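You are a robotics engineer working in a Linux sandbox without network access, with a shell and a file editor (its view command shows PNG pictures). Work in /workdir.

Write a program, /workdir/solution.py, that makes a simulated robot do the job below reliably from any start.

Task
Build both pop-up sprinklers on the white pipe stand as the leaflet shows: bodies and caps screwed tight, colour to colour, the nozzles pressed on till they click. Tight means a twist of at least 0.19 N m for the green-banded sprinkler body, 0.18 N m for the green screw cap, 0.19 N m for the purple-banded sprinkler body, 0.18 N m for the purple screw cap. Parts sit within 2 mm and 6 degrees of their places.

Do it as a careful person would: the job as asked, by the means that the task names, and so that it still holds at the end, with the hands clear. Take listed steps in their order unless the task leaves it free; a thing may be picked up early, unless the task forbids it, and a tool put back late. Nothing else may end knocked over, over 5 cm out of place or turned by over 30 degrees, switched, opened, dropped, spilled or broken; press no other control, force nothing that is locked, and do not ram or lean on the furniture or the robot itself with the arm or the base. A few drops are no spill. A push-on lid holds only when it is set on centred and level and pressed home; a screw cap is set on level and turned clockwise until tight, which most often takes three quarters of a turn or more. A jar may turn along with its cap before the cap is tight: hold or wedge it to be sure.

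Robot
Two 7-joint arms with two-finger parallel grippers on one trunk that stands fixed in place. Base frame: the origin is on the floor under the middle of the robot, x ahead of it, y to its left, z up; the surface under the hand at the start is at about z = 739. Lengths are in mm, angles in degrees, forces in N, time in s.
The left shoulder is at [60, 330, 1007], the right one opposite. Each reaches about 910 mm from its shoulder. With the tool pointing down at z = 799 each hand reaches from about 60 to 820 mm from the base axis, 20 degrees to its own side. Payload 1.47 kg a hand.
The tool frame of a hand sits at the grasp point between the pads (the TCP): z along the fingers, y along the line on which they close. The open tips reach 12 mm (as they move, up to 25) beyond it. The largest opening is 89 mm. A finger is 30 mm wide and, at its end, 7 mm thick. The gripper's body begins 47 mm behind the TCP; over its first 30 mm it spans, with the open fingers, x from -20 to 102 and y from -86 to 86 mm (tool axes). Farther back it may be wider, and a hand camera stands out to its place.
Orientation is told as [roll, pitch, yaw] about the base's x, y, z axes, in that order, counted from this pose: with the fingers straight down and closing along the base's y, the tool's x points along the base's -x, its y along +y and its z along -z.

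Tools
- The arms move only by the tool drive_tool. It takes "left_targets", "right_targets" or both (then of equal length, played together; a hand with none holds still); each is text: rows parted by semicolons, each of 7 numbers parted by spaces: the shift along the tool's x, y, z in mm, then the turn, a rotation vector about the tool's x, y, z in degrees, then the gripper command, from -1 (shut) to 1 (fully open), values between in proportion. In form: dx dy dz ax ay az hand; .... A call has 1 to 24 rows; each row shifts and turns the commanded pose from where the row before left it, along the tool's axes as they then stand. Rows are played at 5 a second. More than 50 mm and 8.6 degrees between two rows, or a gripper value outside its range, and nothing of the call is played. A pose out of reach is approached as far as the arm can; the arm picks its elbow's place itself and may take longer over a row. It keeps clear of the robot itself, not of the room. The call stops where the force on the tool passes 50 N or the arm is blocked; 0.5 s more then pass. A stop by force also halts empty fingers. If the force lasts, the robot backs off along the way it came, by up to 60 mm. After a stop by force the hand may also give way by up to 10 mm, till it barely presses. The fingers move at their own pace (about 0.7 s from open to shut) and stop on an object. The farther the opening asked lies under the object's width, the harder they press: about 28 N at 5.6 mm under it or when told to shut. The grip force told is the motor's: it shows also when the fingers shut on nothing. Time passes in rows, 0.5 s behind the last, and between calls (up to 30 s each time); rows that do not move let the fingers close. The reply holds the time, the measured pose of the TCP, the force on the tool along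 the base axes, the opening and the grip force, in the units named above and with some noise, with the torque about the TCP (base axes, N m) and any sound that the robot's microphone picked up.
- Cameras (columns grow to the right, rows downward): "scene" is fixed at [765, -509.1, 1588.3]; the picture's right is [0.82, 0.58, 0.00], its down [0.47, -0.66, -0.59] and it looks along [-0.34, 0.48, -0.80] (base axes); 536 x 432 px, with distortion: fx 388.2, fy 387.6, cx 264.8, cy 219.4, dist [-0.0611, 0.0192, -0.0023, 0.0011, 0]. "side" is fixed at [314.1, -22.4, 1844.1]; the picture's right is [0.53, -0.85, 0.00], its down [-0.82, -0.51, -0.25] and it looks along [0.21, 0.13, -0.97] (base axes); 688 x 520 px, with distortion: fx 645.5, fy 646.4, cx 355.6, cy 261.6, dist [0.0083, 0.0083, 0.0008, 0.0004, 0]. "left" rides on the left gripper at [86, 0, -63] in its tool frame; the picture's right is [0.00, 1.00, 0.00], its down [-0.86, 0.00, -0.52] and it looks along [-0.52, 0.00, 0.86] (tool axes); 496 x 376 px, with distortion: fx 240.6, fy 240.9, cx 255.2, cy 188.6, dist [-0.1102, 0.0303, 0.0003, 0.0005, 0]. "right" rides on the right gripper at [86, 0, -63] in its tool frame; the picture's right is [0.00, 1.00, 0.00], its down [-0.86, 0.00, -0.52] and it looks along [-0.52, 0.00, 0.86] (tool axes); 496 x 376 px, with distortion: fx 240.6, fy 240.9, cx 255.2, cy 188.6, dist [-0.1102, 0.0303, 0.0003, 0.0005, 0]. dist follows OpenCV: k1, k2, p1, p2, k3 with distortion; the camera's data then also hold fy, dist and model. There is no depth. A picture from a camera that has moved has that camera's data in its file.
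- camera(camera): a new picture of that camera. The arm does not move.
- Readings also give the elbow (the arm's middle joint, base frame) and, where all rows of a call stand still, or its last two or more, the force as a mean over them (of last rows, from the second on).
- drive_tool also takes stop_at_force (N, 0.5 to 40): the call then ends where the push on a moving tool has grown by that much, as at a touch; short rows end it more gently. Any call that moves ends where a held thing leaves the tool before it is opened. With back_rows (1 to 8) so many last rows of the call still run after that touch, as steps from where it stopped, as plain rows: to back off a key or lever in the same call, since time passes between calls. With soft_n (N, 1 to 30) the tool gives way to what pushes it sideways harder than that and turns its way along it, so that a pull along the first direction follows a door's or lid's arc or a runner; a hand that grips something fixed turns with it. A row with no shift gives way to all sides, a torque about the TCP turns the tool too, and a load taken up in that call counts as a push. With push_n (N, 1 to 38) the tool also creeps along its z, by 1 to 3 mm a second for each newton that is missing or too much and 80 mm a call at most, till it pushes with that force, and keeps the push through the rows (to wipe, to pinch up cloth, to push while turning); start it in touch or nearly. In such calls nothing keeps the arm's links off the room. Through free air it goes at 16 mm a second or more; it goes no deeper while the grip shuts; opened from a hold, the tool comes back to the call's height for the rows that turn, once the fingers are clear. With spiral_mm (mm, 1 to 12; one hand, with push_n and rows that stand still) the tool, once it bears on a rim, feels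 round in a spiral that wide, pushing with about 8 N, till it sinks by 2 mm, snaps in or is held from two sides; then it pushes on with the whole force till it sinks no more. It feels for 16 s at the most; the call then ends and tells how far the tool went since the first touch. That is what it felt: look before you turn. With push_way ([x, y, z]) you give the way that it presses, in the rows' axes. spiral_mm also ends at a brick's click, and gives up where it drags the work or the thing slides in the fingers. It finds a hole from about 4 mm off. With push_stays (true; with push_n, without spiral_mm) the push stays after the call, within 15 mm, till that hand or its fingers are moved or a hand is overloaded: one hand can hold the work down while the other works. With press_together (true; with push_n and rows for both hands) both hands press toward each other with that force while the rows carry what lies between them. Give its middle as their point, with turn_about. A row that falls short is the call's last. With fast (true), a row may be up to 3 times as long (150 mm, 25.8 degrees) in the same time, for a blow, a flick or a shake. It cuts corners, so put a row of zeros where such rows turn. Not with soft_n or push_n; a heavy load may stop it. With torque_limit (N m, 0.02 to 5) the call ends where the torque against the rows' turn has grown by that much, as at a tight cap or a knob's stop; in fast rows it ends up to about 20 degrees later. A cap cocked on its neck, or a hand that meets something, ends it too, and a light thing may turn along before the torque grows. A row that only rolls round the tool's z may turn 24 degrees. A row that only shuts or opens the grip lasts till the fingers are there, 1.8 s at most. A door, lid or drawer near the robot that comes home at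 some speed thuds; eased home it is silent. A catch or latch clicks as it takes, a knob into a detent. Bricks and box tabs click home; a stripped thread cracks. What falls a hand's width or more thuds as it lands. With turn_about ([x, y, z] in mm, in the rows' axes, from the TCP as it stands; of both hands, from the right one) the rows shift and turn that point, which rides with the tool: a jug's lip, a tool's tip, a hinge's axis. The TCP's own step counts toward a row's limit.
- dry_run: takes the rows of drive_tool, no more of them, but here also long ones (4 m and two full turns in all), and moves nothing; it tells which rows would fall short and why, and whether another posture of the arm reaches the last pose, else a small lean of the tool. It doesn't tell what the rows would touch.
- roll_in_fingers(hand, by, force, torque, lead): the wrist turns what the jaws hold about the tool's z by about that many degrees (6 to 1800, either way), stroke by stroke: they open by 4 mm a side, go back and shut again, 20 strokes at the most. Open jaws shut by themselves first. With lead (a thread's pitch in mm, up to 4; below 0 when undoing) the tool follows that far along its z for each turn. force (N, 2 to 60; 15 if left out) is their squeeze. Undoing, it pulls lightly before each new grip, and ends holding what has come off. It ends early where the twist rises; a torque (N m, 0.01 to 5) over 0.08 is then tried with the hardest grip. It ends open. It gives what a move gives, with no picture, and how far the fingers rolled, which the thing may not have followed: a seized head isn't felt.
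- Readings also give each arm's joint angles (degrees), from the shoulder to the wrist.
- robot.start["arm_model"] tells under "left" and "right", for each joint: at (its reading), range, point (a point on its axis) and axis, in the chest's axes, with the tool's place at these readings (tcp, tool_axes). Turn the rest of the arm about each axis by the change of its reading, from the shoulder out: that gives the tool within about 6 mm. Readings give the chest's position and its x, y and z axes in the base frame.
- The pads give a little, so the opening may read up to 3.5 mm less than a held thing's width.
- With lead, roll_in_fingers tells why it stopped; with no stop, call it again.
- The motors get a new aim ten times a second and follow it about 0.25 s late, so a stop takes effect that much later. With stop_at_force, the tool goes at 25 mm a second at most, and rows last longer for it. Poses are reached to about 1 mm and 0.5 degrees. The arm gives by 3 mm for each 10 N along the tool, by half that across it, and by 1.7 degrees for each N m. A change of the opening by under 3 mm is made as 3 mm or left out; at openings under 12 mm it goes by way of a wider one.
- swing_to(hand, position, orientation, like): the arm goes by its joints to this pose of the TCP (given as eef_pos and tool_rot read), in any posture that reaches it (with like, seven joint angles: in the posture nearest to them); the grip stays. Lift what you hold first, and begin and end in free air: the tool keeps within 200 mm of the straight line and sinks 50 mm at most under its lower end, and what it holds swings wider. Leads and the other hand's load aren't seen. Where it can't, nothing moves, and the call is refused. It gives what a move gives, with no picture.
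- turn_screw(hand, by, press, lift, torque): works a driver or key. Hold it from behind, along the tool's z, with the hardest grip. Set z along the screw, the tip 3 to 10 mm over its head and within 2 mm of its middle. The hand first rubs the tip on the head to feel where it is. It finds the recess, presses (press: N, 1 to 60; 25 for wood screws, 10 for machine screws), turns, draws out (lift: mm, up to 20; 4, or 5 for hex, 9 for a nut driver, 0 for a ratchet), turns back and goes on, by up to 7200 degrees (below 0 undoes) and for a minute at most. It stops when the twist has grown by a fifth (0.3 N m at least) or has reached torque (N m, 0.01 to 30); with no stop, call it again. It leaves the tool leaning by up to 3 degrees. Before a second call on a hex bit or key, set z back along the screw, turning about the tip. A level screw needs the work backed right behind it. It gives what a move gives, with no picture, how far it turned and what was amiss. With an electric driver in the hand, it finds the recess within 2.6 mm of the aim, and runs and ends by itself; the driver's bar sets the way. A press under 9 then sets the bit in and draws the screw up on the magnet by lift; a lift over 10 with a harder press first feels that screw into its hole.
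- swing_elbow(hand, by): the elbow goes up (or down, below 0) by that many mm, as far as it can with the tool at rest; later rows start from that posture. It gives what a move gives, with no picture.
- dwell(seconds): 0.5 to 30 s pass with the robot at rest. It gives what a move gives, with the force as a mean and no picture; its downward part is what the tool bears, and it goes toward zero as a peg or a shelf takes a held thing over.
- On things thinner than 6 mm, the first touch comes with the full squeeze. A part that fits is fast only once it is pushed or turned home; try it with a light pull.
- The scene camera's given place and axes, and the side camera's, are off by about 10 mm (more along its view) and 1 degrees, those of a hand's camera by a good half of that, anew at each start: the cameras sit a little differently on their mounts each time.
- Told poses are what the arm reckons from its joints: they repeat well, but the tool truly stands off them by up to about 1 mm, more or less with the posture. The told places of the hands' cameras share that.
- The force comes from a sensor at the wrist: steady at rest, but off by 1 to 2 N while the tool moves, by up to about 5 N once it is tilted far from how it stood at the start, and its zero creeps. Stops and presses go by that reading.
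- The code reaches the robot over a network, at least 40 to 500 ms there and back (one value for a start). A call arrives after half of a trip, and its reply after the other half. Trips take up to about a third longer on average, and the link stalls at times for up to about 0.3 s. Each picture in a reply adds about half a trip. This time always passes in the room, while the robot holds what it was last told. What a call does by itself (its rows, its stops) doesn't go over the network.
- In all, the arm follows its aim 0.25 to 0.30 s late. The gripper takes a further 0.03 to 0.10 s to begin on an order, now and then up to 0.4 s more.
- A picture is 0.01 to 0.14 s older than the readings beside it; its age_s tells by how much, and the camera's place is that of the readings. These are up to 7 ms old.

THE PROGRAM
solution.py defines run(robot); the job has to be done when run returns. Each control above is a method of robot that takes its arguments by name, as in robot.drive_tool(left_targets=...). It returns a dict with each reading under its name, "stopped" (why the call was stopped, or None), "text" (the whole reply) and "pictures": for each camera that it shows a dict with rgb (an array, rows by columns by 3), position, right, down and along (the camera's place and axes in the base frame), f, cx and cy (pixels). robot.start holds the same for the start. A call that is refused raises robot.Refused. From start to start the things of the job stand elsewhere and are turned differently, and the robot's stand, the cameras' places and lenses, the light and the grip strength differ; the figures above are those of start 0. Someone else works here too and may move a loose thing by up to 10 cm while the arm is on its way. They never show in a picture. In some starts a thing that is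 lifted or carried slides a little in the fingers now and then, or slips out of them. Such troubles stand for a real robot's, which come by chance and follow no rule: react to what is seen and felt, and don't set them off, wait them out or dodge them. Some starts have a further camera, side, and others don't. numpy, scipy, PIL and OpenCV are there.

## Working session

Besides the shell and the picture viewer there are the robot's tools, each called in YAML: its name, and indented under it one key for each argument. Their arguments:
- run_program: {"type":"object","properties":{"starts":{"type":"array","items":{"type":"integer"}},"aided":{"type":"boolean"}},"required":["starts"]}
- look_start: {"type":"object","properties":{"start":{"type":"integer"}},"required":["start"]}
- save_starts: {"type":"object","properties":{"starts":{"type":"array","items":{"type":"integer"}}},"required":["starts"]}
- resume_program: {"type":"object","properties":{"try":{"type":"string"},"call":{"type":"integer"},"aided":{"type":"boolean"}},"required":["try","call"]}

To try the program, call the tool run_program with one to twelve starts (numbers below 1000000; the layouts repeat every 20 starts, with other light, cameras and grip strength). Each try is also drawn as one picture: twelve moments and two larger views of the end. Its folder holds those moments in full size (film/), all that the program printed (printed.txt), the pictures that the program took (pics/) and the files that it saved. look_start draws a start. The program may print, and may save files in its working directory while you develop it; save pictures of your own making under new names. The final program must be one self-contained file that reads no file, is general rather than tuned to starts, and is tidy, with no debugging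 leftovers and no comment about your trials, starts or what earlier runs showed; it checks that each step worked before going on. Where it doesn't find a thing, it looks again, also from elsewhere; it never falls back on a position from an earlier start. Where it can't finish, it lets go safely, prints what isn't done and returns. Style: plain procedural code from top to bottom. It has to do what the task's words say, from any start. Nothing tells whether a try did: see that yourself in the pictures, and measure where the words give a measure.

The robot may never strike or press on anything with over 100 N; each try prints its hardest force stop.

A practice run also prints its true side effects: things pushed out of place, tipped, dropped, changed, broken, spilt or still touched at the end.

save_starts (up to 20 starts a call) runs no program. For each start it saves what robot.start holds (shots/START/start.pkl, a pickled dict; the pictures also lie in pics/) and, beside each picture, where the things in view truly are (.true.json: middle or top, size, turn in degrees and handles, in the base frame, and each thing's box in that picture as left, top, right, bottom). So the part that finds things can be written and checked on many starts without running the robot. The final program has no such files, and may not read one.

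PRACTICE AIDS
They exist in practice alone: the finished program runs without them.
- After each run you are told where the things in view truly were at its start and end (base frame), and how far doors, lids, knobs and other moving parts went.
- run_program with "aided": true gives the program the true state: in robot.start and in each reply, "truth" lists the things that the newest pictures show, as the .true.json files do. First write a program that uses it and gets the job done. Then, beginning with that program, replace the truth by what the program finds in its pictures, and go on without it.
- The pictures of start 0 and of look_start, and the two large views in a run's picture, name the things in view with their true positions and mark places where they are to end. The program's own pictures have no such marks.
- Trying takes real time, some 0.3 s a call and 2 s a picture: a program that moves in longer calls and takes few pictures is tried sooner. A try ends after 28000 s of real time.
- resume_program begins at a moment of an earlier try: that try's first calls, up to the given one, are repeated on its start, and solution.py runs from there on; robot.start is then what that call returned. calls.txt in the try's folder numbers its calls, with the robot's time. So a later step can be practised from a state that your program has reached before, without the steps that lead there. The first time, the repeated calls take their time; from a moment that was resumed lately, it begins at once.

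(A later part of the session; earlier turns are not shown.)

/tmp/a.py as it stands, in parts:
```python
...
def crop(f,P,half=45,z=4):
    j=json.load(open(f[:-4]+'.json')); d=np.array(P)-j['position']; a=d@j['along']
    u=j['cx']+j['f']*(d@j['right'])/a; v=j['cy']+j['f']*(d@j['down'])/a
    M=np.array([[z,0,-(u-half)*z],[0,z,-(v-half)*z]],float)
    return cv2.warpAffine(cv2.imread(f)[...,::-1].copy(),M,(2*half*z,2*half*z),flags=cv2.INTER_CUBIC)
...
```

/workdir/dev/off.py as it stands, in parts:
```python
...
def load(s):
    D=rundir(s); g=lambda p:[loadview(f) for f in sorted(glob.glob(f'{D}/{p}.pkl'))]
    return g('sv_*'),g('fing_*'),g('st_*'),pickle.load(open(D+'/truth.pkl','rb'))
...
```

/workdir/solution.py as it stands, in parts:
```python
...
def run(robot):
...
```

run_program:
  starts: [152,159,160,161,162,163,164]

```text
start 152: the program ran to its end; ended at 3064 s after 1786 calls; force stops 0; side effects: none; picture: runs/050_start152/film.png
truly, at the start (base frame, mm): white pipe stand middle [590.0, 82.0, 770.0], turned -52.0 degrees; short riser stem middle [400.0, 323.0, 793.0], turned 122.0 degrees; short riser spring middle [314.0, 260.0, 773.0], turned -11.0 degrees; wiper seal middle [547.0, 491.0, 750.0], turned 94.0 degrees; nozzle filter middle [518.0, 305.0, 754.0], turned -167.0 degrees; tall riser stem middle [568.0, -253.0, 810.0], turned -48.0 degrees; tall riser spring middle [507.0, -294.0, 803.0], turned -79.0 degrees; wiper seal middle [518.0, -143.0, 750.0], turned -44.0 degrees; nozzle filter middle [571.0, -206.0, 754.0], turned -112.0 degrees; green-banded sprinkler body middle [472.0, 370.0, 762.0], turned -164.0 degrees; green screw cap middle [469.0, 444.0, 752.0], turned -57.0 degrees; yellow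 spray nozzle middle [372.0, 133.0, 752.0], turned 98.0 degrees; purple-banded sprinkler body middle [843.0, -193.0, 762.0], turned -126.0 degrees; purple screw cap middle [389.0, -205.0, 752.0], turned 180.0 degrees; red spray nozzle middle [831.0, -94.0, 752.0], turned 44.0 degrees; wooden parts holder middle [501.0, -265.0, 762.0], turned -79.0 degrees
truly, at the end (base frame, mm): white pipe stand middle [587.0, 85.0, 770.0], turned -54.0 degrees; short riser stem middle [539.0, 125.0, 851.0], turned 96.0 degrees; short riser spring middle [539.0, 124.0, 835.0], turned -35.0 degrees; wiper seal middle [540.0, 125.0, 872.0], turned 44.0 degrees; nozzle filter middle [539.0, 125.0, 891.0], turned 169.0 degrees; tall riser stem middle [610.0, 27.0, 868.0], turned -23.0 degrees; tall riser spring middle [611.0, 27.0, 853.0], turned 46.0 degrees; wiper seal middle [610.0, 28.0, 907.0], turned -37.0 degrees; nozzle filter middle [611.0, 28.0, 926.0], turned -86.0 degrees; green-banded sprinkler body middle [540.0, 125.0, 828.0], turned 9.0 degrees; green screw cap middle [540.0, 125.0, 869.0], turned 37.0 degrees; yellow spray nozzle middle [539.0, 125.0, 902.0], turned 82.0 degrees; purple-banded sprinkler body middle [610.0, 27.0, 845.0], turned 50.0 degrees; purple screw cap middle [610.0, 27.0, 904.0], turned -35.0 degrees; red spray nozzle middle [610.0, 27.0, 937.0], turned -41.0 degrees; wooden parts holder middle [375.0, 427.0, 762.0], turned -81.0 degrees
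Trying again: the tall spring has left the fingers.
Both sprinklers are built.

start 159: the program ran to its end; ended at 3343 s after 1875 calls; force stops 0; side effects: none; picture: runs/050_start159/film.png
truly, at the start (base frame, mm): white pipe stand middle [517.0, 112.0, 768.0], turned -106.0 degrees; short riser stem middle [644.0, 552.0, 791.0], turned -118.0 degrees; short riser spring middle [428.0, 557.0, 772.0], turned 174.0 degrees; wiper seal middle [671.0, 38.0, 749.0], turned -9.0 degrees; nozzle filter middle [588.0, 356.0, 753.0], turned 67.0 degrees; tall riser stem middle [742.0, 56.0, 809.0], turned -140.0 degrees; tall riser spring middle [384.0, -276.0, 801.0], turned -63.0 degrees; wiper seal middle [672.0, -273.0, 749.0], turned 56.0 degrees; nozzle filter middle [622.0, -226.0, 753.0], turned 118.0 degrees; green-banded sprinkler body middle [688.0, 328.0, 760.0], turned 143.0 degrees; green screw cap middle [450.0, 363.0, 751.0], turned -60.0 degrees; yellow spray nozzle middle [632.0, 481.0, 750.0], turned 137.0 degrees; purple-banded sprinkler body middle [686.0, -79.0, 760.0], turned 28.0 degrees; purple screw cap middle [534.0, -144.0, 751.0], turned 51.0 degrees; red spray nozzle middle [449.0, -56.0, 750.0], turned -68.0 degrees; wooden parts holder middle [370.0, -249.0, 761.0], turned -63.0 degrees
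truly, at the end (base frame, mm): white pipe stand middle [513.0, 113.0, 768.0], turned -107.0 degrees; short riser stem middle [516.0, 174.0, 849.0], turned -170.0 degrees; short riser spring middle [515.0, 174.0, 834.0], turned 116.0 degrees; wiper seal middle [516.0, 175.0, 871.0], turned -8.0 degrees; nozzle filter middle [516.0, 174.0, 890.0], turned 39.0 degrees; tall riser stem middle [481.0, 60.0, 867.0], turned -158.0 degrees; tall riser spring middle [481.0, 60.0, 851.0], turned -27.0 degrees; wiper seal middle [482.0, 60.0, 906.0], turned 91.0 degrees; nozzle filter middle [481.0, 60.0, 925.0], turned 175.0 degrees; green-banded sprinkler body middle [516.0, 175.0, 826.0], turned -141.0 degrees; green screw cap middle [516.0, 175.0, 868.0], turned 54.0 degrees; yellow spray nozzle middle [516.0, 174.0, 901.0], turned 97.0 degrees; purple-banded sprinkler body middle [482.0, 60.0, 844.0], turned 63.0 degrees; purple screw cap middle [482.0, 60.0, 903.0], turned -118.0 degrees; red spray nozzle middle [481.0, 59.0, 936.0], turned -60.0 degrees; wooden parts holder middle [495.0, 497.0, 761.0], turned -99.0 degrees
Trying again: the green body has left the fingers.
Trying again: the purple cap is not under the hand.
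Trying again: the purple cap is not where it was.
Both sprinklers are built.

start 160: the program ran to its end; ended at 2693 s after 1655 calls; force stops 0; side effects: none; picture: runs/050_start160/film.png
truly, at the start (base frame, mm): white pipe stand middle [520.0, 86.0, 769.0], turned -78.0 degrees; short riser stem middle [349.0, 259.0, 792.0], turned 155.0 degrees; short riser spring middle [328.0, 456.0, 773.0], turned -28.0 degrees; wiper seal middle [710.0, 201.0, 750.0], turned 146.0 degrees; nozzle filter middle [518.0, 261.0, 754.0], turned -48.0 degrees; tall riser stem middle [687.0, -39.0, 810.0], turned 101.0 degrees; tall riser spring middle [423.0, -285.0, 802.0], turned -108.0 degrees; wiper seal middle [770.0, -220.0, 750.0], turned 34.0 degrees; nozzle filter middle [553.0, -313.0, 754.0], turned 98.0 degrees; green-banded sprinkler body middle [583.0, 440.0, 762.0], turned 14.0 degrees; green screw cap middle [363.0, 69.0, 752.0], turned 111.0 degrees; yellow spray nozzle middle [720.0, 87.0, 751.0], turned 92.0 degrees; purple-banded sprinkler body middle [590.0, -125.0, 762.0], turned -12.0 degrees; purple screw cap middle [595.0, -238.0, 752.0], turned 77.0 degrees; red spray nozzle middle [375.0, -52.0, 751.0], turned 107.0 degrees; wooden parts holder middle [433.0, -256.0, 762.0], turned -108.0 degrees
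truly, at the end (base frame, mm): white pipe stand middle [516.0, 88.0, 769.0], turned -79.0 degrees; short riser stem middle [490.0, 145.0, 850.0], turned 117.0 degrees; short riser spring middle [490.0, 146.0, 835.0], turned -92.0 degrees; wiper seal middle [490.0, 144.0, 872.0], turned 133.0 degrees; tall riser stem middle [513.0, 27.0, 868.0], turned 115.0 degrees; wiper seal middle [513.0, 27.0, 907.0], turned 63.0 degrees; nozzle filter middle [513.0, 26.0, 926.0], turned 140.0 degrees; green-banded sprinkler body middle [489.0, 144.0, 828.0], turned 129.0 degrees; green screw cap middle [489.0, 144.0, 869.0], turned -118.0 degrees; yellow spray nozzle middle [490.0, 145.0, 902.0], turned 85.0 degrees; purple-banded sprinkler body middle [512.0, 26.0, 845.0], turned 68.0 degrees; purple screw cap middle [512.0, 26.0, 904.0], turned -116.0 degrees; red spray nozzle middle [513.0, 27.0, 937.0], turned 123.0 degrees; wooden parts holder middle [379.0, 420.0, 762.0], turned -84.0 degrees
Trying again: the green body has left the fingers.
Both sprinklers are built.

start 161: the program ran to its end; ended at 3117 s after 1676 calls; force stops 0; side effects: none; picture: runs/050_start161/film.png
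truly, at the start (base frame, mm): white pipe stand middle [498.0, 100.0, 761.0], turned 137.0 degrees; short riser stem middle [345.0, 283.0, 784.0], turned -177.0 degrees; short riser spring middle [529.0, 416.0, 765.0], turned -40.0 degrees; wiper seal middle [399.0, 605.0, 742.0], turned 24.0 degrees; nozzle filter middle [664.0, 270.0, 746.0], turned -68.0 degrees; tall riser stem middle [745.0, 74.0, 802.0], turned -89.0 degrees; tall riser spring middle [573.0, -296.0, 794.0], turned -105.0 degrees; wiper seal middle [747.0, -272.0, 742.0], turned 51.0 degrees; nozzle filter middle [462.0, -91.0, 746.0], turned 63.0 degrees; green-banded sprinkler body middle [561.0, 335.0, 753.0], turned -130.0 degrees; green screw cap middle [539.0, 519.0, 744.0], turned 12.0 degrees; yellow spray nozzle middle [714.0, 432.0, 743.0], turned -71.0 degrees; purple-banded sprinkler body middle [700.0, 300.0, 753.0], turned 95.0 degrees; purple screw cap middle [465.0, -175.0, 744.0], turned 44.0 degrees; red spray nozzle middle [739.0, -83.0, 743.0], turned -68.0 degrees; wooden parts holder middle [581.0, -267.0, 754.0], turned -105.0 degrees
truly, at the end (base frame, mm): white pipe stand middle [494.0, 100.0, 761.0], turned 137.0 degrees; short riser stem middle [548.0, 70.0, 842.0], turned 153.0 degrees; short riser spring middle [548.0, 69.0, 827.0], turned -84.0 degrees; wiper seal middle [460.0, 151.0, 899.0], turned -47.0 degrees; nozzle filter middle [460.0, 152.0, 918.0], turned -82.0 degrees; tall riser stem middle [459.0, 152.0, 860.0], turned -94.0 degrees; tall riser spring middle [460.0, 152.0, 844.0], turned -68.0 degrees; wiper seal middle [549.0, 70.0, 864.0], turned 72.0 degrees; green-banded sprinkler body middle [548.0, 70.0, 819.0], turned 122.0 degrees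; green screw cap middle [548.0, 70.0, 861.0], turned 94.0 degrees; yellow spray nozzle middle [548.0, 70.0, 894.0], turned -105.0 degrees; purple-banded sprinkler body middle [460.0, 152.0, 837.0], turned -124.0 degrees; purple screw cap middle [460.0, 152.0, 896.0], turned -148.0 degrees; red spray nozzle middle [459.0, 151.0, 929.0], turned -42.0 degrees; wooden parts holder middle [389.0, 448.0, 754.0], turned -84.0 degrees
Both sprinklers are built.

start 162: the program ran to its end; ended at 2932 s after 1854 calls; force stops 0; side effects: none; picture: runs/050_start162/film.png
truly, at the start (base frame, mm): white pipe stand middle [619.0, 214.0, 771.0], turned 9.0 degrees; short riser stem middle [450.0, 449.0, 794.0], turned -71.0 degrees; short riser spring middle [432.0, 255.0, 775.0], turned -39.0 degrees; wiper seal middle [569.0, 384.0, 752.0], turned -126.0 degrees; nozzle filter middle [362.0, 504.0, 756.0], turned -55.0 degrees; tall riser stem middle [684.0, -46.0, 812.0], turned 18.0 degrees; tall riser spring middle [452.0, -212.0, 804.0], turned -78.0 degrees; wiper seal middle [654.0, -140.0, 752.0], turned -44.0 degrees; nozzle filter middle [546.0, -166.0, 756.0], turned -100.0 degrees; green-banded sprinkler body middle [693.0, 498.0, 764.0], turned -35.0 degrees; green screw cap middle [503.0, 589.0, 754.0], turned 151.0 degrees; yellow spray nozzle middle [351.0, 304.0, 753.0], turned -109.0 degrees; purple-banded sprinkler body middle [500.0, -31.0, 764.0], turned 67.0 degrees; purple screw cap middle [430.0, 166.0, 754.0], turned 55.0 degrees; red spray nozzle middle [600.0, -171.0, 753.0], turned 132.0 degrees; wooden parts holder middle [446.0, -183.0, 764.0], turned -78.0 degrees
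truly, at the end (base frame, mm): white pipe stand middle [614.0, 212.0, 771.0], turned 8.0 degrees; short riser stem middle [556.0, 190.0, 853.0], turned -107.0 degrees; short riser spring middle [556.0, 190.0, 837.0], turned -61.0 degrees; wiper seal middle [675.0, 206.0, 909.0], turned -153.0 degrees; nozzle filter middle [556.0, 190.0, 893.0], turned -69.0 degrees; tall riser stem middle [675.0, 206.0, 870.0], turned 28.0 degrees; tall riser spring middle [674.0, 206.0, 854.0], turned -43.0 degrees; wiper seal middle [556.0, 189.0, 874.0], turned -18.0 degrees; nozzle filter middle [674.0, 206.0, 928.0], turned -61.0 degrees; green-banded sprinkler body middle [556.0, 189.0, 830.0], turned -159.0 degrees; green screw cap middle [556.0, 189.0, 871.0], turned -125.0 degrees; yellow spray nozzle middle [556.0, 190.0, 904.0], turned -115.0 degrees; purple-banded sprinkler body middle [675.0, 205.0, 847.0], turned -49.0 degrees; purple screw cap middle [675.0, 205.0, 906.0], turned -162.0 degrees; red spray nozzle middle [675.0, 206.0, 939.0], turned 167.0 degrees; wooden parts holder middle [395.0, 543.0, 764.0], turned -82.0 degrees
Trying again: the tall spring does not go in.
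Both sprinklers are built.

start 163: the program ran to its end; ended at 2693 s after 1657 calls; force stops 0; side effects: none; picture: runs/050_start163/film.png
truly, at the start (base frame, mm): white pipe stand middle [592.0, -8.0, 769.0], turned -103.0 degrees; short riser stem middle [901.0, 318.0, 792.0], turned -22.0 degrees; short riser spring middle [481.0, 152.0, 772.0], turned -163.0 degrees; wiper seal middle [545.0, 217.0, 750.0], turned 101.0 degrees; nozzle filter middle [544.0, 488.0, 754.0], turned -157.0 degrees; tall riser stem middle [735.0, -67.0, 810.0], turned 118.0 degrees; tall riser spring middle [457.0, -414.0, 802.0], turned -122.0 degrees; wiper seal middle [430.0, -59.0, 750.0], turned 32.0 degrees; nozzle filter middle [507.0, -215.0, 754.0], turned 124.0 degrees; green-banded sprinkler body middle [420.0, 170.0, 761.0], turned -95.0 degrees; green screw cap middle [804.0, 431.0, 752.0], turned -30.0 degrees; yellow spray nozzle middle [691.0, 164.0, 751.0], turned 52.0 degrees; purple-banded sprinkler body middle [634.0, -320.0, 761.0], turned -142.0 degrees; purple screw cap middle [437.0, 36.0, 752.0], turned -86.0 degrees; red spray nozzle middle [416.0, -231.0, 751.0], turned -123.0 degrees; wooden parts holder middle [473.0, -388.0, 762.0], turned -122.0 degrees
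truly, at the end (base frame, mm): white pipe stand middle [587.0, -11.0, 769.0], turned -105.0 degrees; short riser stem middle [588.0, 52.0, 850.0], turned -54.0 degrees; short riser spring middle [587.0, 53.0, 834.0], turned -174.0 degrees; wiper seal middle [588.0, 51.0, 872.0], turned 75.0 degrees; nozzle filter middle [588.0, 51.0, 891.0], turned 117.0 degrees; tall riser stem middle [556.0, -65.0, 868.0], turned 112.0 degrees; wiper seal middle [556.0, -64.0, 907.0], turned 16.0 degrees; nozzle filter middle [556.0, -64.0, 926.0], turned 140.0 degrees; green-banded sprinkler body middle [588.0, 51.0, 827.0], turned -175.0 degrees; green screw cap middle [588.0, 51.0, 869.0], turned 72.0 degrees; yellow spray nozzle middle [588.0, 52.0, 902.0], turned 34.0 degrees; purple-banded sprinkler body middle [557.0, -65.0, 845.0], turned 74.0 degrees; purple screw cap middle [557.0, -65.0, 904.0], turned 55.0 degrees; red spray nozzle middle [556.0, -64.0, 937.0], turned -116.0 degrees; wooden parts holder middle [523.0, 394.0, 762.0], turned -100.0 degrees; wooden parts holder middle [473.0, -388.0, 762.0], turned -122.0 degrees
Both sprinklers are built.

start 164: the program ran to its end; ended at 2706 s after 1656 calls; force stops 0; side effects: none; picture: runs/050_start164/film.png
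truly, at the start (base frame, mm): white pipe stand middle [568.0, 119.0, 773.0], turned -102.0 degrees; short riser stem middle [635.0, 335.0, 796.0], turned -1.0 degrees; short riser spring middle [443.0, 406.0, 776.0], turned 34.0 degrees; wiper seal middle [765.0, 201.0, 753.0], turned 121.0 degrees; nozzle filter middle [434.0, 187.0, 757.0], turned 21.0 degrees; tall riser stem middle [530.0, -118.0, 813.0], turned -118.0 degrees; tall riser spring middle [350.0, -233.0, 806.0], turned -76.0 degrees; wiper seal middle [551.0, -196.0, 753.0], turned -46.0 degrees; nozzle filter middle [638.0, -211.0, 757.0], turned -34.0 degrees; green-banded sprinkler body middle [734.0, 99.0, 765.0], turned -147.0 degrees; green screw cap middle [748.0, 312.0, 755.0], turned 175.0 degrees; yellow spray nozzle middle [447.0, 251.0, 755.0], turned 128.0 degrees; purple-banded sprinkler body middle [367.0, -45.0, 765.0], turned -54.0 degrees; purple screw cap middle [566.0, -314.0, 755.0], turned 161.0 degrees; red spray nozzle middle [583.0, -69.0, 755.0], turned -157.0 degrees; wooden parts holder middle [343.0, -204.0, 765.0], turned -76.0 degrees
truly, at the end (base frame, mm): white pipe stand middle [560.0, 119.0, 773.0], turned -99.0 degrees; short riser stem middle [554.0, 181.0, 854.0], turned -12.0 degrees; short riser spring middle [554.0, 182.0, 838.0], turned 19.0 degrees; wiper seal middle [555.0, 181.0, 876.0], turned 81.0 degrees; tall riser stem middle [535.0, 63.0, 872.0], turned -112.0 degrees; tall riser spring middle [535.0, 64.0, 856.0], turned -68.0 degrees; wiper seal middle [535.0, 63.0, 911.0], turned -41.0 degrees; nozzle filter middle [536.0, 63.0, 930.0], turned -12.0 degrees; green-banded sprinkler body middle [554.0, 181.0, 831.0], turned -170.0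 degrees; green screw cap middle [554.0, 181.0, 873.0], turned -71.0 degrees; yellow spray nozzle middle [554.0, 181.0, 906.0], turned 121.0 degrees; purple-banded sprinkler body middle [535.0, 62.0, 849.0], turned -132.0 degrees; purple screw cap middle [535.0, 62.0, 908.0], turned -28.0 degrees; red spray nozzle middle [535.0, 63.0, 940.0], turned -150.0 degrees; wooden parts holder middle [511.0, 499.0, 765.0], turned -102.0 degrees
Both sprinklers are built.
```

run_program:
  starts: [165,166,167,168,169,170,171]

```text
start 165: the program ran to its end; ended at 3220 s after 1776 calls; force stops 0; side effects: none; picture: runs/051_start165/film.png
truly, at the start (base frame, mm): white pipe stand middle [598.0, -31.0, 764.0], turned 88.0 degrees; short riser stem middle [738.0, 0.0, 787.0], turned 92.0 degrees; short riser spring middle [747.0, 172.0, 768.0], turned 40.0 degrees; wiper seal middle [421.0, 65.0, 745.0], turned -128.0 degrees; nozzle filter middle [535.0, 152.0, 743.0], turned 53.0 degrees; tall riser stem middle [545.0, -252.0, 805.0], turned 12.0 degrees; tall riser spring middle [481.0, -454.0, 797.0], turned -93.0 degrees; wiper seal middle [697.0, -353.0, 745.0], turned 60.0 degrees; nozzle filter middle [488.0, -347.0, 749.0], turned 107.0 degrees; green-banded sprinkler body middle [616.0, 290.0, 757.0], turned -115.0 degrees; green screw cap middle [679.0, 197.0, 747.0], turned 175.0 degrees; yellow spray nozzle middle [662.0, 140.0, 746.0], turned 149.0 degrees; purple-banded sprinkler body middle [753.0, -187.0, 757.0], turned 69.0 degrees; purple screw cap middle [431.0, -105.0, 747.0], turned -55.0 degrees; red spray nozzle middle [631.0, -265.0, 746.0], turned 130.0 degrees; wooden parts holder middle [508.0, 230.0,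 757.0], turned -105.0 degrees
truly, at the end (base frame, mm): white pipe stand middle [577.0, -23.0, 764.0], turned 76.0 degrees; short riser stem middle [577.0, -84.0, 845.0], turned 69.0 degrees; short riser spring middle [577.0, -85.0, 830.0], turned 2.0 degrees; wiper seal middle [606.0, 32.0, 902.0], turned -125.0 degrees; nozzle filter middle [606.0, 30.0, 921.0], turned 42.0 degrees; tall riser stem middle [606.0, 31.0, 863.0], turned 21.0 degrees; tall riser spring middle [606.0, 30.0, 847.0], turned -53.0 degrees; wiper seal middle [577.0, -85.0, 867.0], turned 61.0 degrees; nozzle filter middle [577.0, -84.0, 886.0], turned -138.0 degrees; green-banded sprinkler body middle [577.0, -85.0, 823.0], turned 27.0 degrees; green screw cap middle [577.0, -85.0, 864.0], turned 167.0 degrees; yellow spray nozzle middle [577.0, -84.0, 897.0], turned 131.0 degrees; purple-banded sprinkler body middle [606.0, 32.0, 840.0], turned -117.0 degrees; purple screw cap middle [606.0, 32.0, 899.0], turned 86.0 degrees; red spray nozzle middle [606.0, 31.0, 932.0], turned 161.0 degrees; wooden parts holder middle [482.0, -424.0, 757.0], turned -93.0 degrees
Both sprinklers are built.

start 166: the program ran to its end; ended at 2544 s after 1661 calls; force stops 0; side effects: none; picture: runs/051_start166/film.png
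truly, at the start (base frame, mm): white pipe stand middle [475.0, 192.0, 758.0], turned -178.0 degrees; short riser stem middle [264.0, 313.0, 781.0], turned -148.0 degrees; short riser spring middle [292.0, 135.0, 761.0], turned 39.0 degrees; wiper seal middle [365.0, 486.0, 739.0], turned -60.0 degrees; nozzle filter middle [381.0, 450.0, 743.0], turned -62.0 degrees; tall riser stem middle [432.0, -265.0, 799.0], turned -76.0 degrees; tall riser spring middle [549.0, -314.0, 791.0], turned -117.0 degrees; wiper seal middle [384.0, -393.0, 739.0], turned 74.0 degrees; nozzle filter middle [348.0, -288.0, 743.0], turned -107.0 degrees; green-banded sprinkler body middle [438.0, 470.0, 750.0], turned -25.0 degrees; green screw cap middle [445.0, 368.0, 741.0], turned 103.0 degrees; yellow spray nozzle middle [241.0, 433.0, 740.0], turned 69.0 degrees; purple-banded sprinkler body middle [477.0, -190.0, 750.0], turned 176.0 degrees; purple screw cap middle [441.0, -60.0, 741.0], turned -42.0 degrees; red spray nozzle middle [355.0, -23.0, 740.0], turned -132.0 degrees; wooden parts holder middle [304.0, 418.0, 751.0], turned -80.0 degrees
truly, at the end (base frame, mm): white pipe stand middle [470.0, 193.0, 758.0], turned -179.0 degrees; short riser stem middle [529.0, 210.0, 839.0], turned 176.0 degrees; short riser spring middle [529.0, 211.0, 824.0], turned 65.0 degrees; wiper seal middle [409.0, 208.0, 896.0], turned 173.0 degrees; nozzle filter middle [408.0, 208.0, 915.0], turned -99.0 degrees; tall riser stem middle [409.0, 208.0, 857.0], turned -43.0 degrees; tall riser spring middle [409.0, 208.0, 841.0], turned -60.0 degrees; wiper seal middle [529.0, 209.0, 861.0], turned 132.0 degrees; nozzle filter middle [528.0, 209.0, 880.0], turned -110.0 degrees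; green-banded sprinkler body middle [530.0, 209.0, 816.0], turned -157.0 degrees; green screw cap middle [530.0, 209.0, 858.0], turned -142.0 degrees; yellow spray nozzle middle [529.0, 209.0, 891.0], turned 27.0 degrees; purple-banded sprinkler body middle [410.0, 208.0, 834.0], turned 21.0 degrees; purple screw cap middle [410.0, 208.0, 893.0], turned 117.0 degrees; red spray nozzle middle [409.0, 208.0, 926.0], turned -106.0 degrees
Both sprinklers are built.

start 167: the program ran to its end; ended at 2593 s after 1701 calls; force stops 0; side effects: none; picture: runs/051_start167/film.png
truly, at the start (base frame, mm): white pipe stand middle [560.0, 5.0, 775.0], turned -92.0 degrees; short riser stem middle [569.0, 240.0, 798.0], turned -13.0 degrees; short riser spring middle [616.0, 391.0, 779.0], turned 72.0 degrees; wiper seal middle [462.0, 191.0, 756.0], turned -12.0 degrees; nozzle filter middle [484.0, 476.0, 760.0], turned 168.0 degrees; tall riser stem middle [435.0, -389.0, 816.0], turned 38.0 degrees; tall riser spring middle [276.0, -345.0, 808.0], turned -93.0 degrees; wiper seal middle [363.0, -290.0, 756.0], turned -123.0 degrees; nozzle filter middle [368.0, -393.0, 760.0], turned -80.0 degrees; green-banded sprinkler body middle [479.0, 368.0, 768.0], turned 107.0 degrees; green screw cap middle [400.0, 79.0, 758.0], turned 75.0 degrees; yellow spray nozzle middle [464.0, 279.0, 757.0], turned -158.0 degrees; purple-banded sprinkler body middle [318.0, -215.0, 768.0], turned 170.0 degrees; purple screw cap middle [530.0, -290.0, 758.0], turned 6.0 degrees; red spray nozzle middle [355.0, -58.0, 757.0], turned 7.0 degrees; wooden parts holder middle [278.0, -315.0, 768.0], turned -93.0 degrees
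truly, at the end (base frame, mm): white pipe stand middle [566.0, 2.0, 775.0], turned -92.0 degrees; short riser stem middle [553.0, 63.0, 856.0], turned -32.0 degrees; short riser spring middle [552.0, 63.0, 841.0], turned 40.0 degrees; wiper seal middle [553.0, 63.0, 878.0], turned -22.0 degrees; nozzle filter middle [553.0, 64.0, 897.0], turned 127.0 degrees; tall riser stem middle [548.0, -56.0, 874.0], turned 68.0 degrees; tall riser spring middle [547.0, -56.0, 858.0], turned -71.0 degrees; wiper seal middle [549.0, -56.0, 913.0], turned -107.0 degrees; nozzle filter middle [549.0, -55.0, 932.0], turned -42.0 degrees; green-banded sprinkler body middle [554.0, 63.0, 834.0], turned -17.0 degrees; green screw cap middle [554.0, 63.0, 875.0], turned -159.0 degrees; yellow spray nozzle middle [553.0, 63.0, 908.0], turned -178.0 degrees; purple-banded sprinkler body middle [549.0, -57.0, 851.0], turned 39.0 degrees; purple screw cap middle [549.0, -57.0, 910.0], turned 155.0 degrees; red spray nozzle middle [548.0, -56.0, 943.0], turned 21.0 degrees; wooden parts holder middle [380.0, 386.0, 768.0], turned -94.0 degrees
Trying again: the purple body has left the fingers.
Both sprinklers are built.

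start 168: the program ran to its end; ended at 2789 s after 1736 calls; force stops 0; side effects: none; picture: runs/051_start168/film.png
truly, at the start (base frame, mm): white pipe stand middle [458.0, 99.0, 768.0], turned -90.0 degrees; short riser stem middle [642.0, 138.0, 791.0], turned 82.0 degrees; short riser spring middle [400.0, 344.0, 771.0], turned -143.0 degrees; wiper seal middle [278.0, 324.0, 749.0], turned 5.0 degrees; nozzle filter middle [333.0, 196.0, 753.0], turned -118.0 degrees; tall riser stem middle [278.0, 104.0, 809.0], turned -175.0 degrees; tall riser spring middle [379.0, -273.0, 801.0], turned -95.0 degrees; wiper seal middle [509.0, -137.0, 749.0], turned -145.0 degrees; nozzle filter middle [282.0, -376.0, 753.0], turned -114.0 degrees; green-banded sprinkler body middle [478.0, 477.0, 760.0], turned 172.0 degrees; green screw cap middle [463.0, 395.0, 751.0], turned 130.0 degrees; yellow spray nozzle middle [277.0, 151.0, 750.0], turned -170.0 degrees; purple-banded sprinkler body middle [560.0, -325.0, 760.0], turned -83.0 degrees; purple screw cap middle [424.0, -87.0, 751.0], turned -111.0 degrees; red spray nozzle middle [324.0, 91.0, 750.0], turned -26.0 degrees; wooden parts holder middle [323.0, 427.0, 761.0], turned -89.0 degrees
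truly, at the end (base frame, mm): white pipe stand middle [454.0, 100.0, 768.0], turned -90.0 degrees; short riser stem middle [439.0, 159.0, 849.0], turned 71.0 degrees; short riser spring middle [438.0, 160.0, 833.0], turned -171.0 degrees; wiper seal middle [440.0, 160.0, 871.0], turned -35.0 degrees; nozzle filter middle [440.0, 160.0, 890.0], turned -91.0 degrees; tall riser stem middle [439.0, 40.0, 867.0], turned 174.0 degrees; tall riser spring middle [438.0, 41.0, 851.0], turned -69.0 degrees; wiper seal middle [439.0, 41.0, 906.0], turned -141.0 degrees; nozzle filter middle [439.0, 41.0, 925.0], turned -50.0 degrees; green-banded sprinkler body middle [440.0, 160.0, 826.0], turned -24.0 degrees; green screw cap middle [440.0, 160.0, 868.0], turned -120.0 degrees; yellow spray nozzle middle [439.0, 159.0, 901.0], turned 171.0 degrees; purple-banded sprinkler body middle [439.0, 40.0, 844.0], turned -107.0 degrees; purple screw cap middle [439.0, 40.0, 903.0], turned 27.0 degrees; red spray nozzle middle [439.0, 40.0, 935.0], turned -43.0 degrees; wooden parts holder middle [323.0, 427.0, 761.0], turned -89.0 degrees
Trying again: the purple body has left the fingers.
Both sprinklers are built.

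start 169: the program ran to its end; ended at 2610 s after 1665 calls; force stops 0; side effects: none; picture: runs/051_start169/film.png
truly, at the start (base frame, mm): white pipe stand middle [553.0, 222.0, 773.0], turned -81.0 degrees; short riser stem middle [411.0, 402.0, 796.0], turned -17.0 degrees; short riser spring middle [282.0, 417.0, 777.0], turned 149.0 degrees; wiper seal middle [494.0, 420.0, 754.0], turned -147.0 degrees; nozzle filter middle [318.0, 258.0, 758.0], turned 71.0 degrees; tall riser stem middle [611.0, 30.0, 814.0], turned -178.0 degrees; tall riser spring middle [482.0, -223.0, 806.0], turned -70.0 degrees; wiper seal middle [655.0, -32.0, 754.0], turned -170.0 degrees; nozzle filter middle [640.0, -62.0, 758.0], turned -178.0 degrees; green-banded sprinkler body middle [513.0, 554.0, 765.0], turned 49.0 degrees; green screw cap middle [391.0, 255.0, 756.0], turned 33.0 degrees; yellow spray nozzle middle [420.0, 497.0, 755.0], turned 30.0 degrees; purple-banded sprinkler body middle [649.0, -150.0, 765.0], turned 79.0 degrees; purple screw cap middle [761.0, -18.0, 756.0], turned 112.0 degrees; red spray nozzle middle [704.0, 161.0, 755.0], turned 5.0 degrees; wooden parts holder middle [472.0, -194.0, 766.0], turned -70.0 degrees
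truly, at the end (base frame, mm): white pipe stand middle [560.0, 218.0, 773.0], turned -83.0 degrees; short riser stem middle [538.0, 276.0, 854.0], turned -43.0 degrees; short riser spring middle [538.0, 277.0, 839.0], turned 131.0 degrees; wiper seal middle [538.0, 276.0, 876.0], turned -175.0 degrees; nozzle filter middle [539.0, 276.0, 895.0], turned 66.0 degrees; tall riser stem middle [552.0, 157.0, 872.0], turned -177.0 degrees; tall riser spring middle [553.0, 157.0, 856.0], turned -44.0 degrees; wiper seal middle [552.0, 157.0, 911.0], turned 117.0 degrees; nozzle filter middle [552.0, 157.0, 930.0], turned -168.0 degrees; green-banded sprinkler body middle [538.0, 275.0, 831.0], turned -153.0 degrees; green screw cap middle [538.0, 275.0, 873.0], turned -176.0 degrees; yellow spray nozzle middle [538.0, 276.0, 906.0], turned -7.0 degrees; purple-banded sprinkler body middle [552.0, 156.0, 849.0], turned -154.0 degrees; purple screw cap middle [552.0, 156.0, 908.0], turned -72.0 degrees; red spray nozzle middle [552.0, 157.0, 941.0], turned 30.0 degrees; wooden parts holder middle [343.0, 537.0, 766.0], turned -78.0 degrees
Both sprinklers are built.

start 170: the program ran to its end; ended at 2786 s after 1657 calls; force stops 0; side effects: none; picture: runs/051_start170/film.png
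truly, at the start (base frame, mm): white pipe stand middle [576.0, 135.0, 761.0], turned -84.0 degrees; short riser stem middle [625.0, 370.0, 784.0], turned -155.0 degrees; short riser spring middle [680.0, 420.0, 764.0], turned -175.0 degrees; wiper seal middle [410.0, 186.0, 741.0], turned -172.0 degrees; nozzle filter middle [516.0, 557.0, 745.0], turned 52.0 degrees; tall riser stem middle [658.0, -186.0, 801.0], turned 138.0 degrees; tall riser spring middle [457.0, -311.0, 793.0], turned -112.0 degrees; wiper seal middle [713.0, -30.0, 741.0], turned 54.0 degrees; nozzle filter middle [754.0, -116.0, 745.0], turned -154.0 degrees; green-banded sprinkler body middle [489.0, 405.0, 753.0], turned -99.0 degrees; green screw cap middle [427.0, -2.0, 743.0], turned -72.0 degrees; yellow spray nozzle middle [451.0, 145.0, 743.0], turned -179.0 degrees; purple-banded sprinkler body middle [719.0, 122.0, 753.0], turned -101.0 degrees; purple screw cap middle [594.0, -259.0, 743.0], turned -114.0 degrees; red spray nozzle middle [427.0, 301.0, 743.0], turned 70.0 degrees; wooden parts holder middle [468.0, -283.0, 753.0], turned -112.0 degrees
truly, at the end (base frame, mm): white pipe stand middle [574.0, 137.0, 761.0], turned -84.0 degrees; short riser stem middle [553.0, 196.0, 842.0], turned -174.0 degrees; short riser spring middle [554.0, 196.0, 826.0], turned 158.0 degrees; wiper seal middle [553.0, 196.0, 863.0], turned -169.0 degrees; nozzle filter middle [554.0, 196.0, 882.0], turned 2.0 degrees; tall riser stem middle [565.0, 76.0, 859.0], turned 156.0 degrees; tall riser spring middle [564.0, 77.0, 843.0], turned 55.0 degrees; wiper seal middle [565.0, 76.0, 898.0], turned 64.0 degrees; nozzle filter middle [565.0, 76.0, 917.0], turned -130.0 degrees; green-banded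 sprinkler body middle [553.0, 195.0, 819.0], turned 167.0 degrees; green screw cap middle [553.0, 195.0, 860.0], turned 95.0 degrees; yellow spray nozzle middle [553.0, 196.0, 893.0], turned -134.0 degrees; purple-banded sprinkler body middle [565.0, 76.0, 836.0], turned -179.0 degrees; purple screw cap middle [565.0, 76.0, 895.0], turned 62.0 degrees; red spray nozzle middle [565.0, 76.0, 928.0], turned 46.0 degrees; wooden parts holder middle [403.0, 478.0, 753.0], turned -84.0 degrees
Both sprinklers are built.

start 171: the program ran to its end; ended at 2749 s after 1694 calls; force stops 0; side effects: none; picture: runs/051_start171/film.png
truly, at the start (base frame, mm): white pipe stand middle [415.0, 214.0, 768.0], turned 108.0 degrees; short riser stem middle [604.0, 191.0, 791.0], turned -14.0 degrees; short riser spring middle [468.0, 548.0, 771.0], turned 105.0 degrees; wiper seal middle [644.0, 333.0, 748.0], turned -42.0 degrees; nozzle filter middle [307.0, 362.0, 752.0], turned 110.0 degrees; tall riser stem middle [393.0, -24.0, 808.0], turned 121.0 degrees; tall riser spring middle [569.0, -104.0, 800.0], turned -53.0 degrees; wiper seal middle [718.0, 71.0, 748.0], turned -53.0 degrees; nozzle filter middle [667.0, -68.0, 752.0], turned -123.0 degrees; green-banded sprinkler body middle [577.0, 500.0, 760.0], turned -85.0 degrees; green screw cap middle [468.0, 471.0, 750.0], turned -72.0 degrees; yellow spray nozzle middle [612.0, 140.0, 750.0], turned -109.0 degrees; purple-banded sprinkler body middle [700.0, -246.0, 760.0], turned 22.0 degrees; purple screw cap middle [552.0, -272.0, 750.0], turned -80.0 degrees; red spray nozzle middle [547.0, -206.0, 750.0], turned -174.0 degrees; wooden parts holder middle [328.0, 491.0, 760.0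], turned -78.0 degrees
truly, at the end (base frame, mm): white pipe stand middle [408.0, 217.0, 768.0], turned 106.0 degrees; short riser stem middle [438.0, 163.0, 849.0], turned -30.0 degrees; short riser spring middle [437.0, 163.0, 833.0], turned 38.0 degrees; wiper seal middle [406.0, 279.0, 905.0], turned -56.0 degrees; nozzle filter middle [405.0, 279.0, 924.0], turned 26.0 degrees; tall riser stem middle [406.0, 279.0, 866.0], turned 154.0 degrees; tall riser spring middle [407.0, 279.0, 850.0], turned -26.0 degrees; wiper seal middle [439.0, 163.0, 870.0], turned -57.0 degrees; nozzle filter middle [438.0, 163.0, 889.0], turned -92.0 degrees; green-banded sprinkler body middle [439.0, 163.0, 826.0], turned 152.0 degrees; green screw cap middle [439.0, 163.0, 867.0], turned 24.0 degrees; yellow spray nozzle middle [438.0, 163.0, 900.0], turned -121.0 degrees; purple-banded sprinkler body middle [406.0, 279.0, 843.0], turned 99.0 degrees; purple screw cap middle [406.0, 279.0, 902.0], turned 73.0 degrees; red spray nozzle middle [406.0, 279.0, 935.0], turned -142.0 degrees; wooden parts holder middle [328.0, 491.0, 760.0], turned -78.0 degrees
Both sprinklers are built.
```

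```bash
cd /workdir && cat > dev/t71.py <<'E'
import sys, json, glob, os, numpy as np, cv2
from PIL import Image, ImageDraw
def strip(run, P, lo, hi, n=12):
    out=[]
    fs=sorted(glob.glob(f'runs/{run}/pics/*_*t.json'), key=lambda f:int(os.path.basename(f).split('_')[0]))
    for f in fs[int(lo*len(fs)):int(hi*len(fs))]:
        j=json.load(open(f)); d=(np.array(P)-j['position'])@np.c_[j['right'],j['down'],j['along']]
        if d[2]<50 or np.linalg.norm(d)>215: continue
        (u,v),=cv2.projectPoints(d[None],np.zeros(3),np.zeros(3),np.array([[j['f'],0,j['cx']],[0,j['fy'],j['cy']],[0,0,1]]),np.array(j['dist'],float))[0][0]
        if abs(u-248)>70: continue
        r=30*j['f']/d[2]
        im=Image.open(f[:-5]+'.png').convert('RGB').crop((int(u-r),int(v-r),int(u+r),int(v+r))).resize((160,160),Image.BICUBIC).point(lambda x:255*(x/255)**0.65)
        ImageDraw.Draw(im).text((2,2),run[-3:]+' '+os.path.basename(f)[:-5],fill='blue'); out.append(im)
    return out[-n:] if hi==1 else out[:n]
rows=[strip('050_start160',(490,145,900),0.7,1), strip('050_start161',(548,70,892),0.7,1), strip('050_start164',(554,181,904),0.7,1),
      strip('050_start160',(513,27,905),0.47,0.8), strip('050_start163',(557,-64,905),0.4,0.8)]
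M=Image.new('RGB',(160*12,160*len(rows)))
for y,r in enumerate(rows):
    for x,i in enumerate(r): M.paste(i,(160*x,160*y))
M.save('v/a.png')
E
python3 dev/t71.py; cmp solution.py runs/051_start171/solution.py && cmp solution.py dev/final_050.py && echo same
```

```text
same
```

View /workdir/v/a.png

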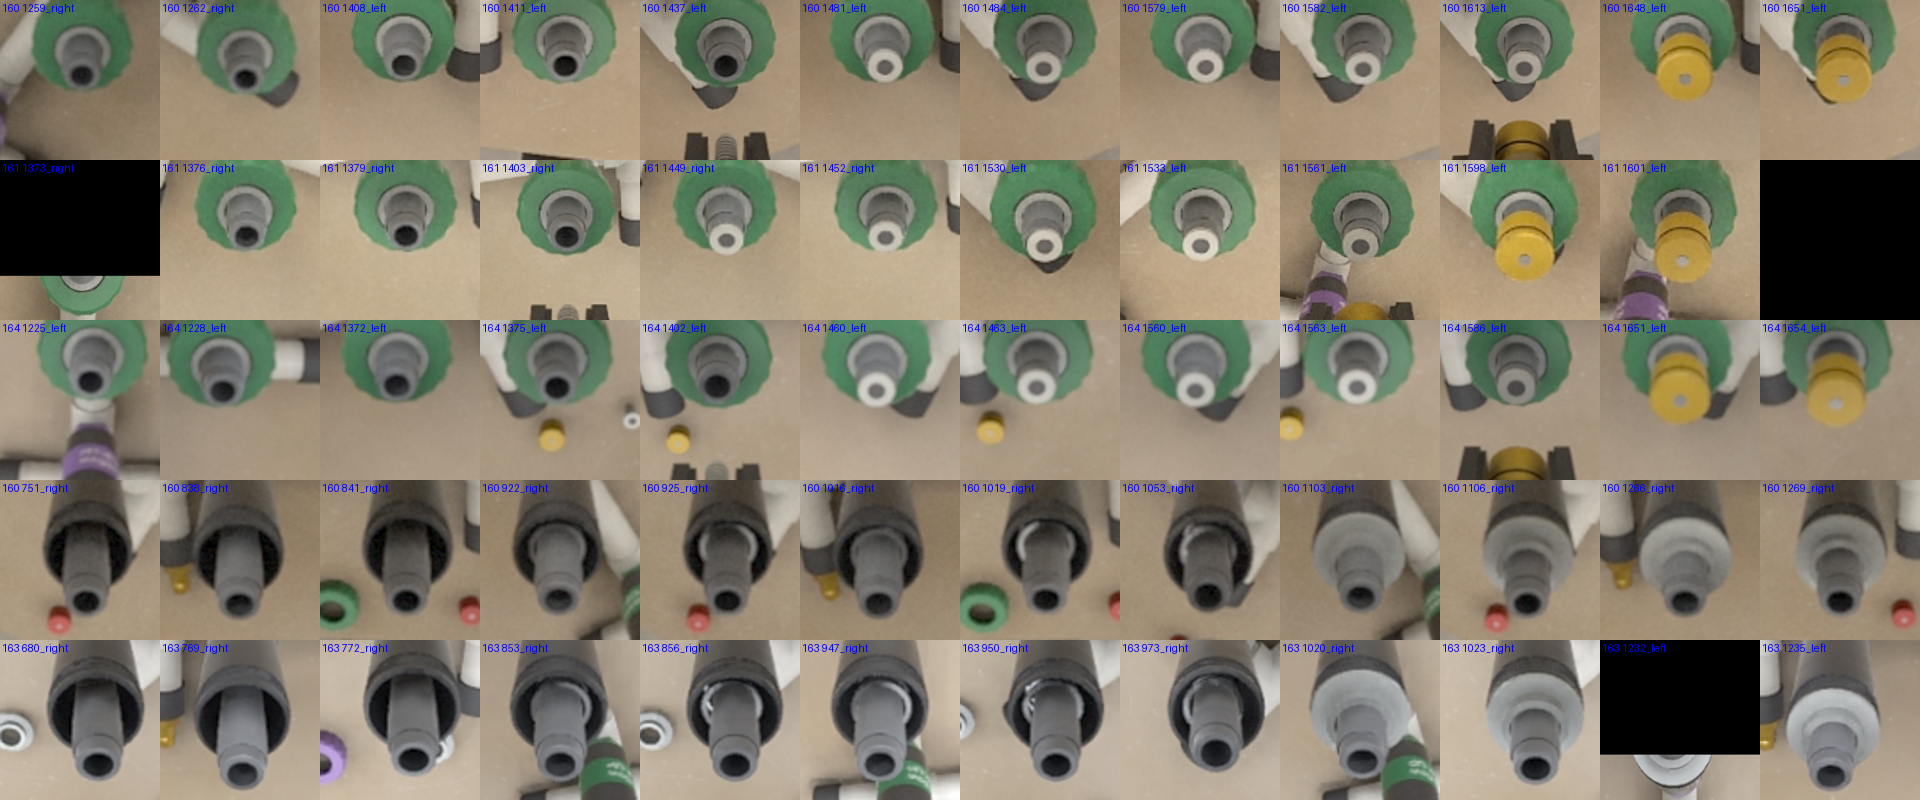

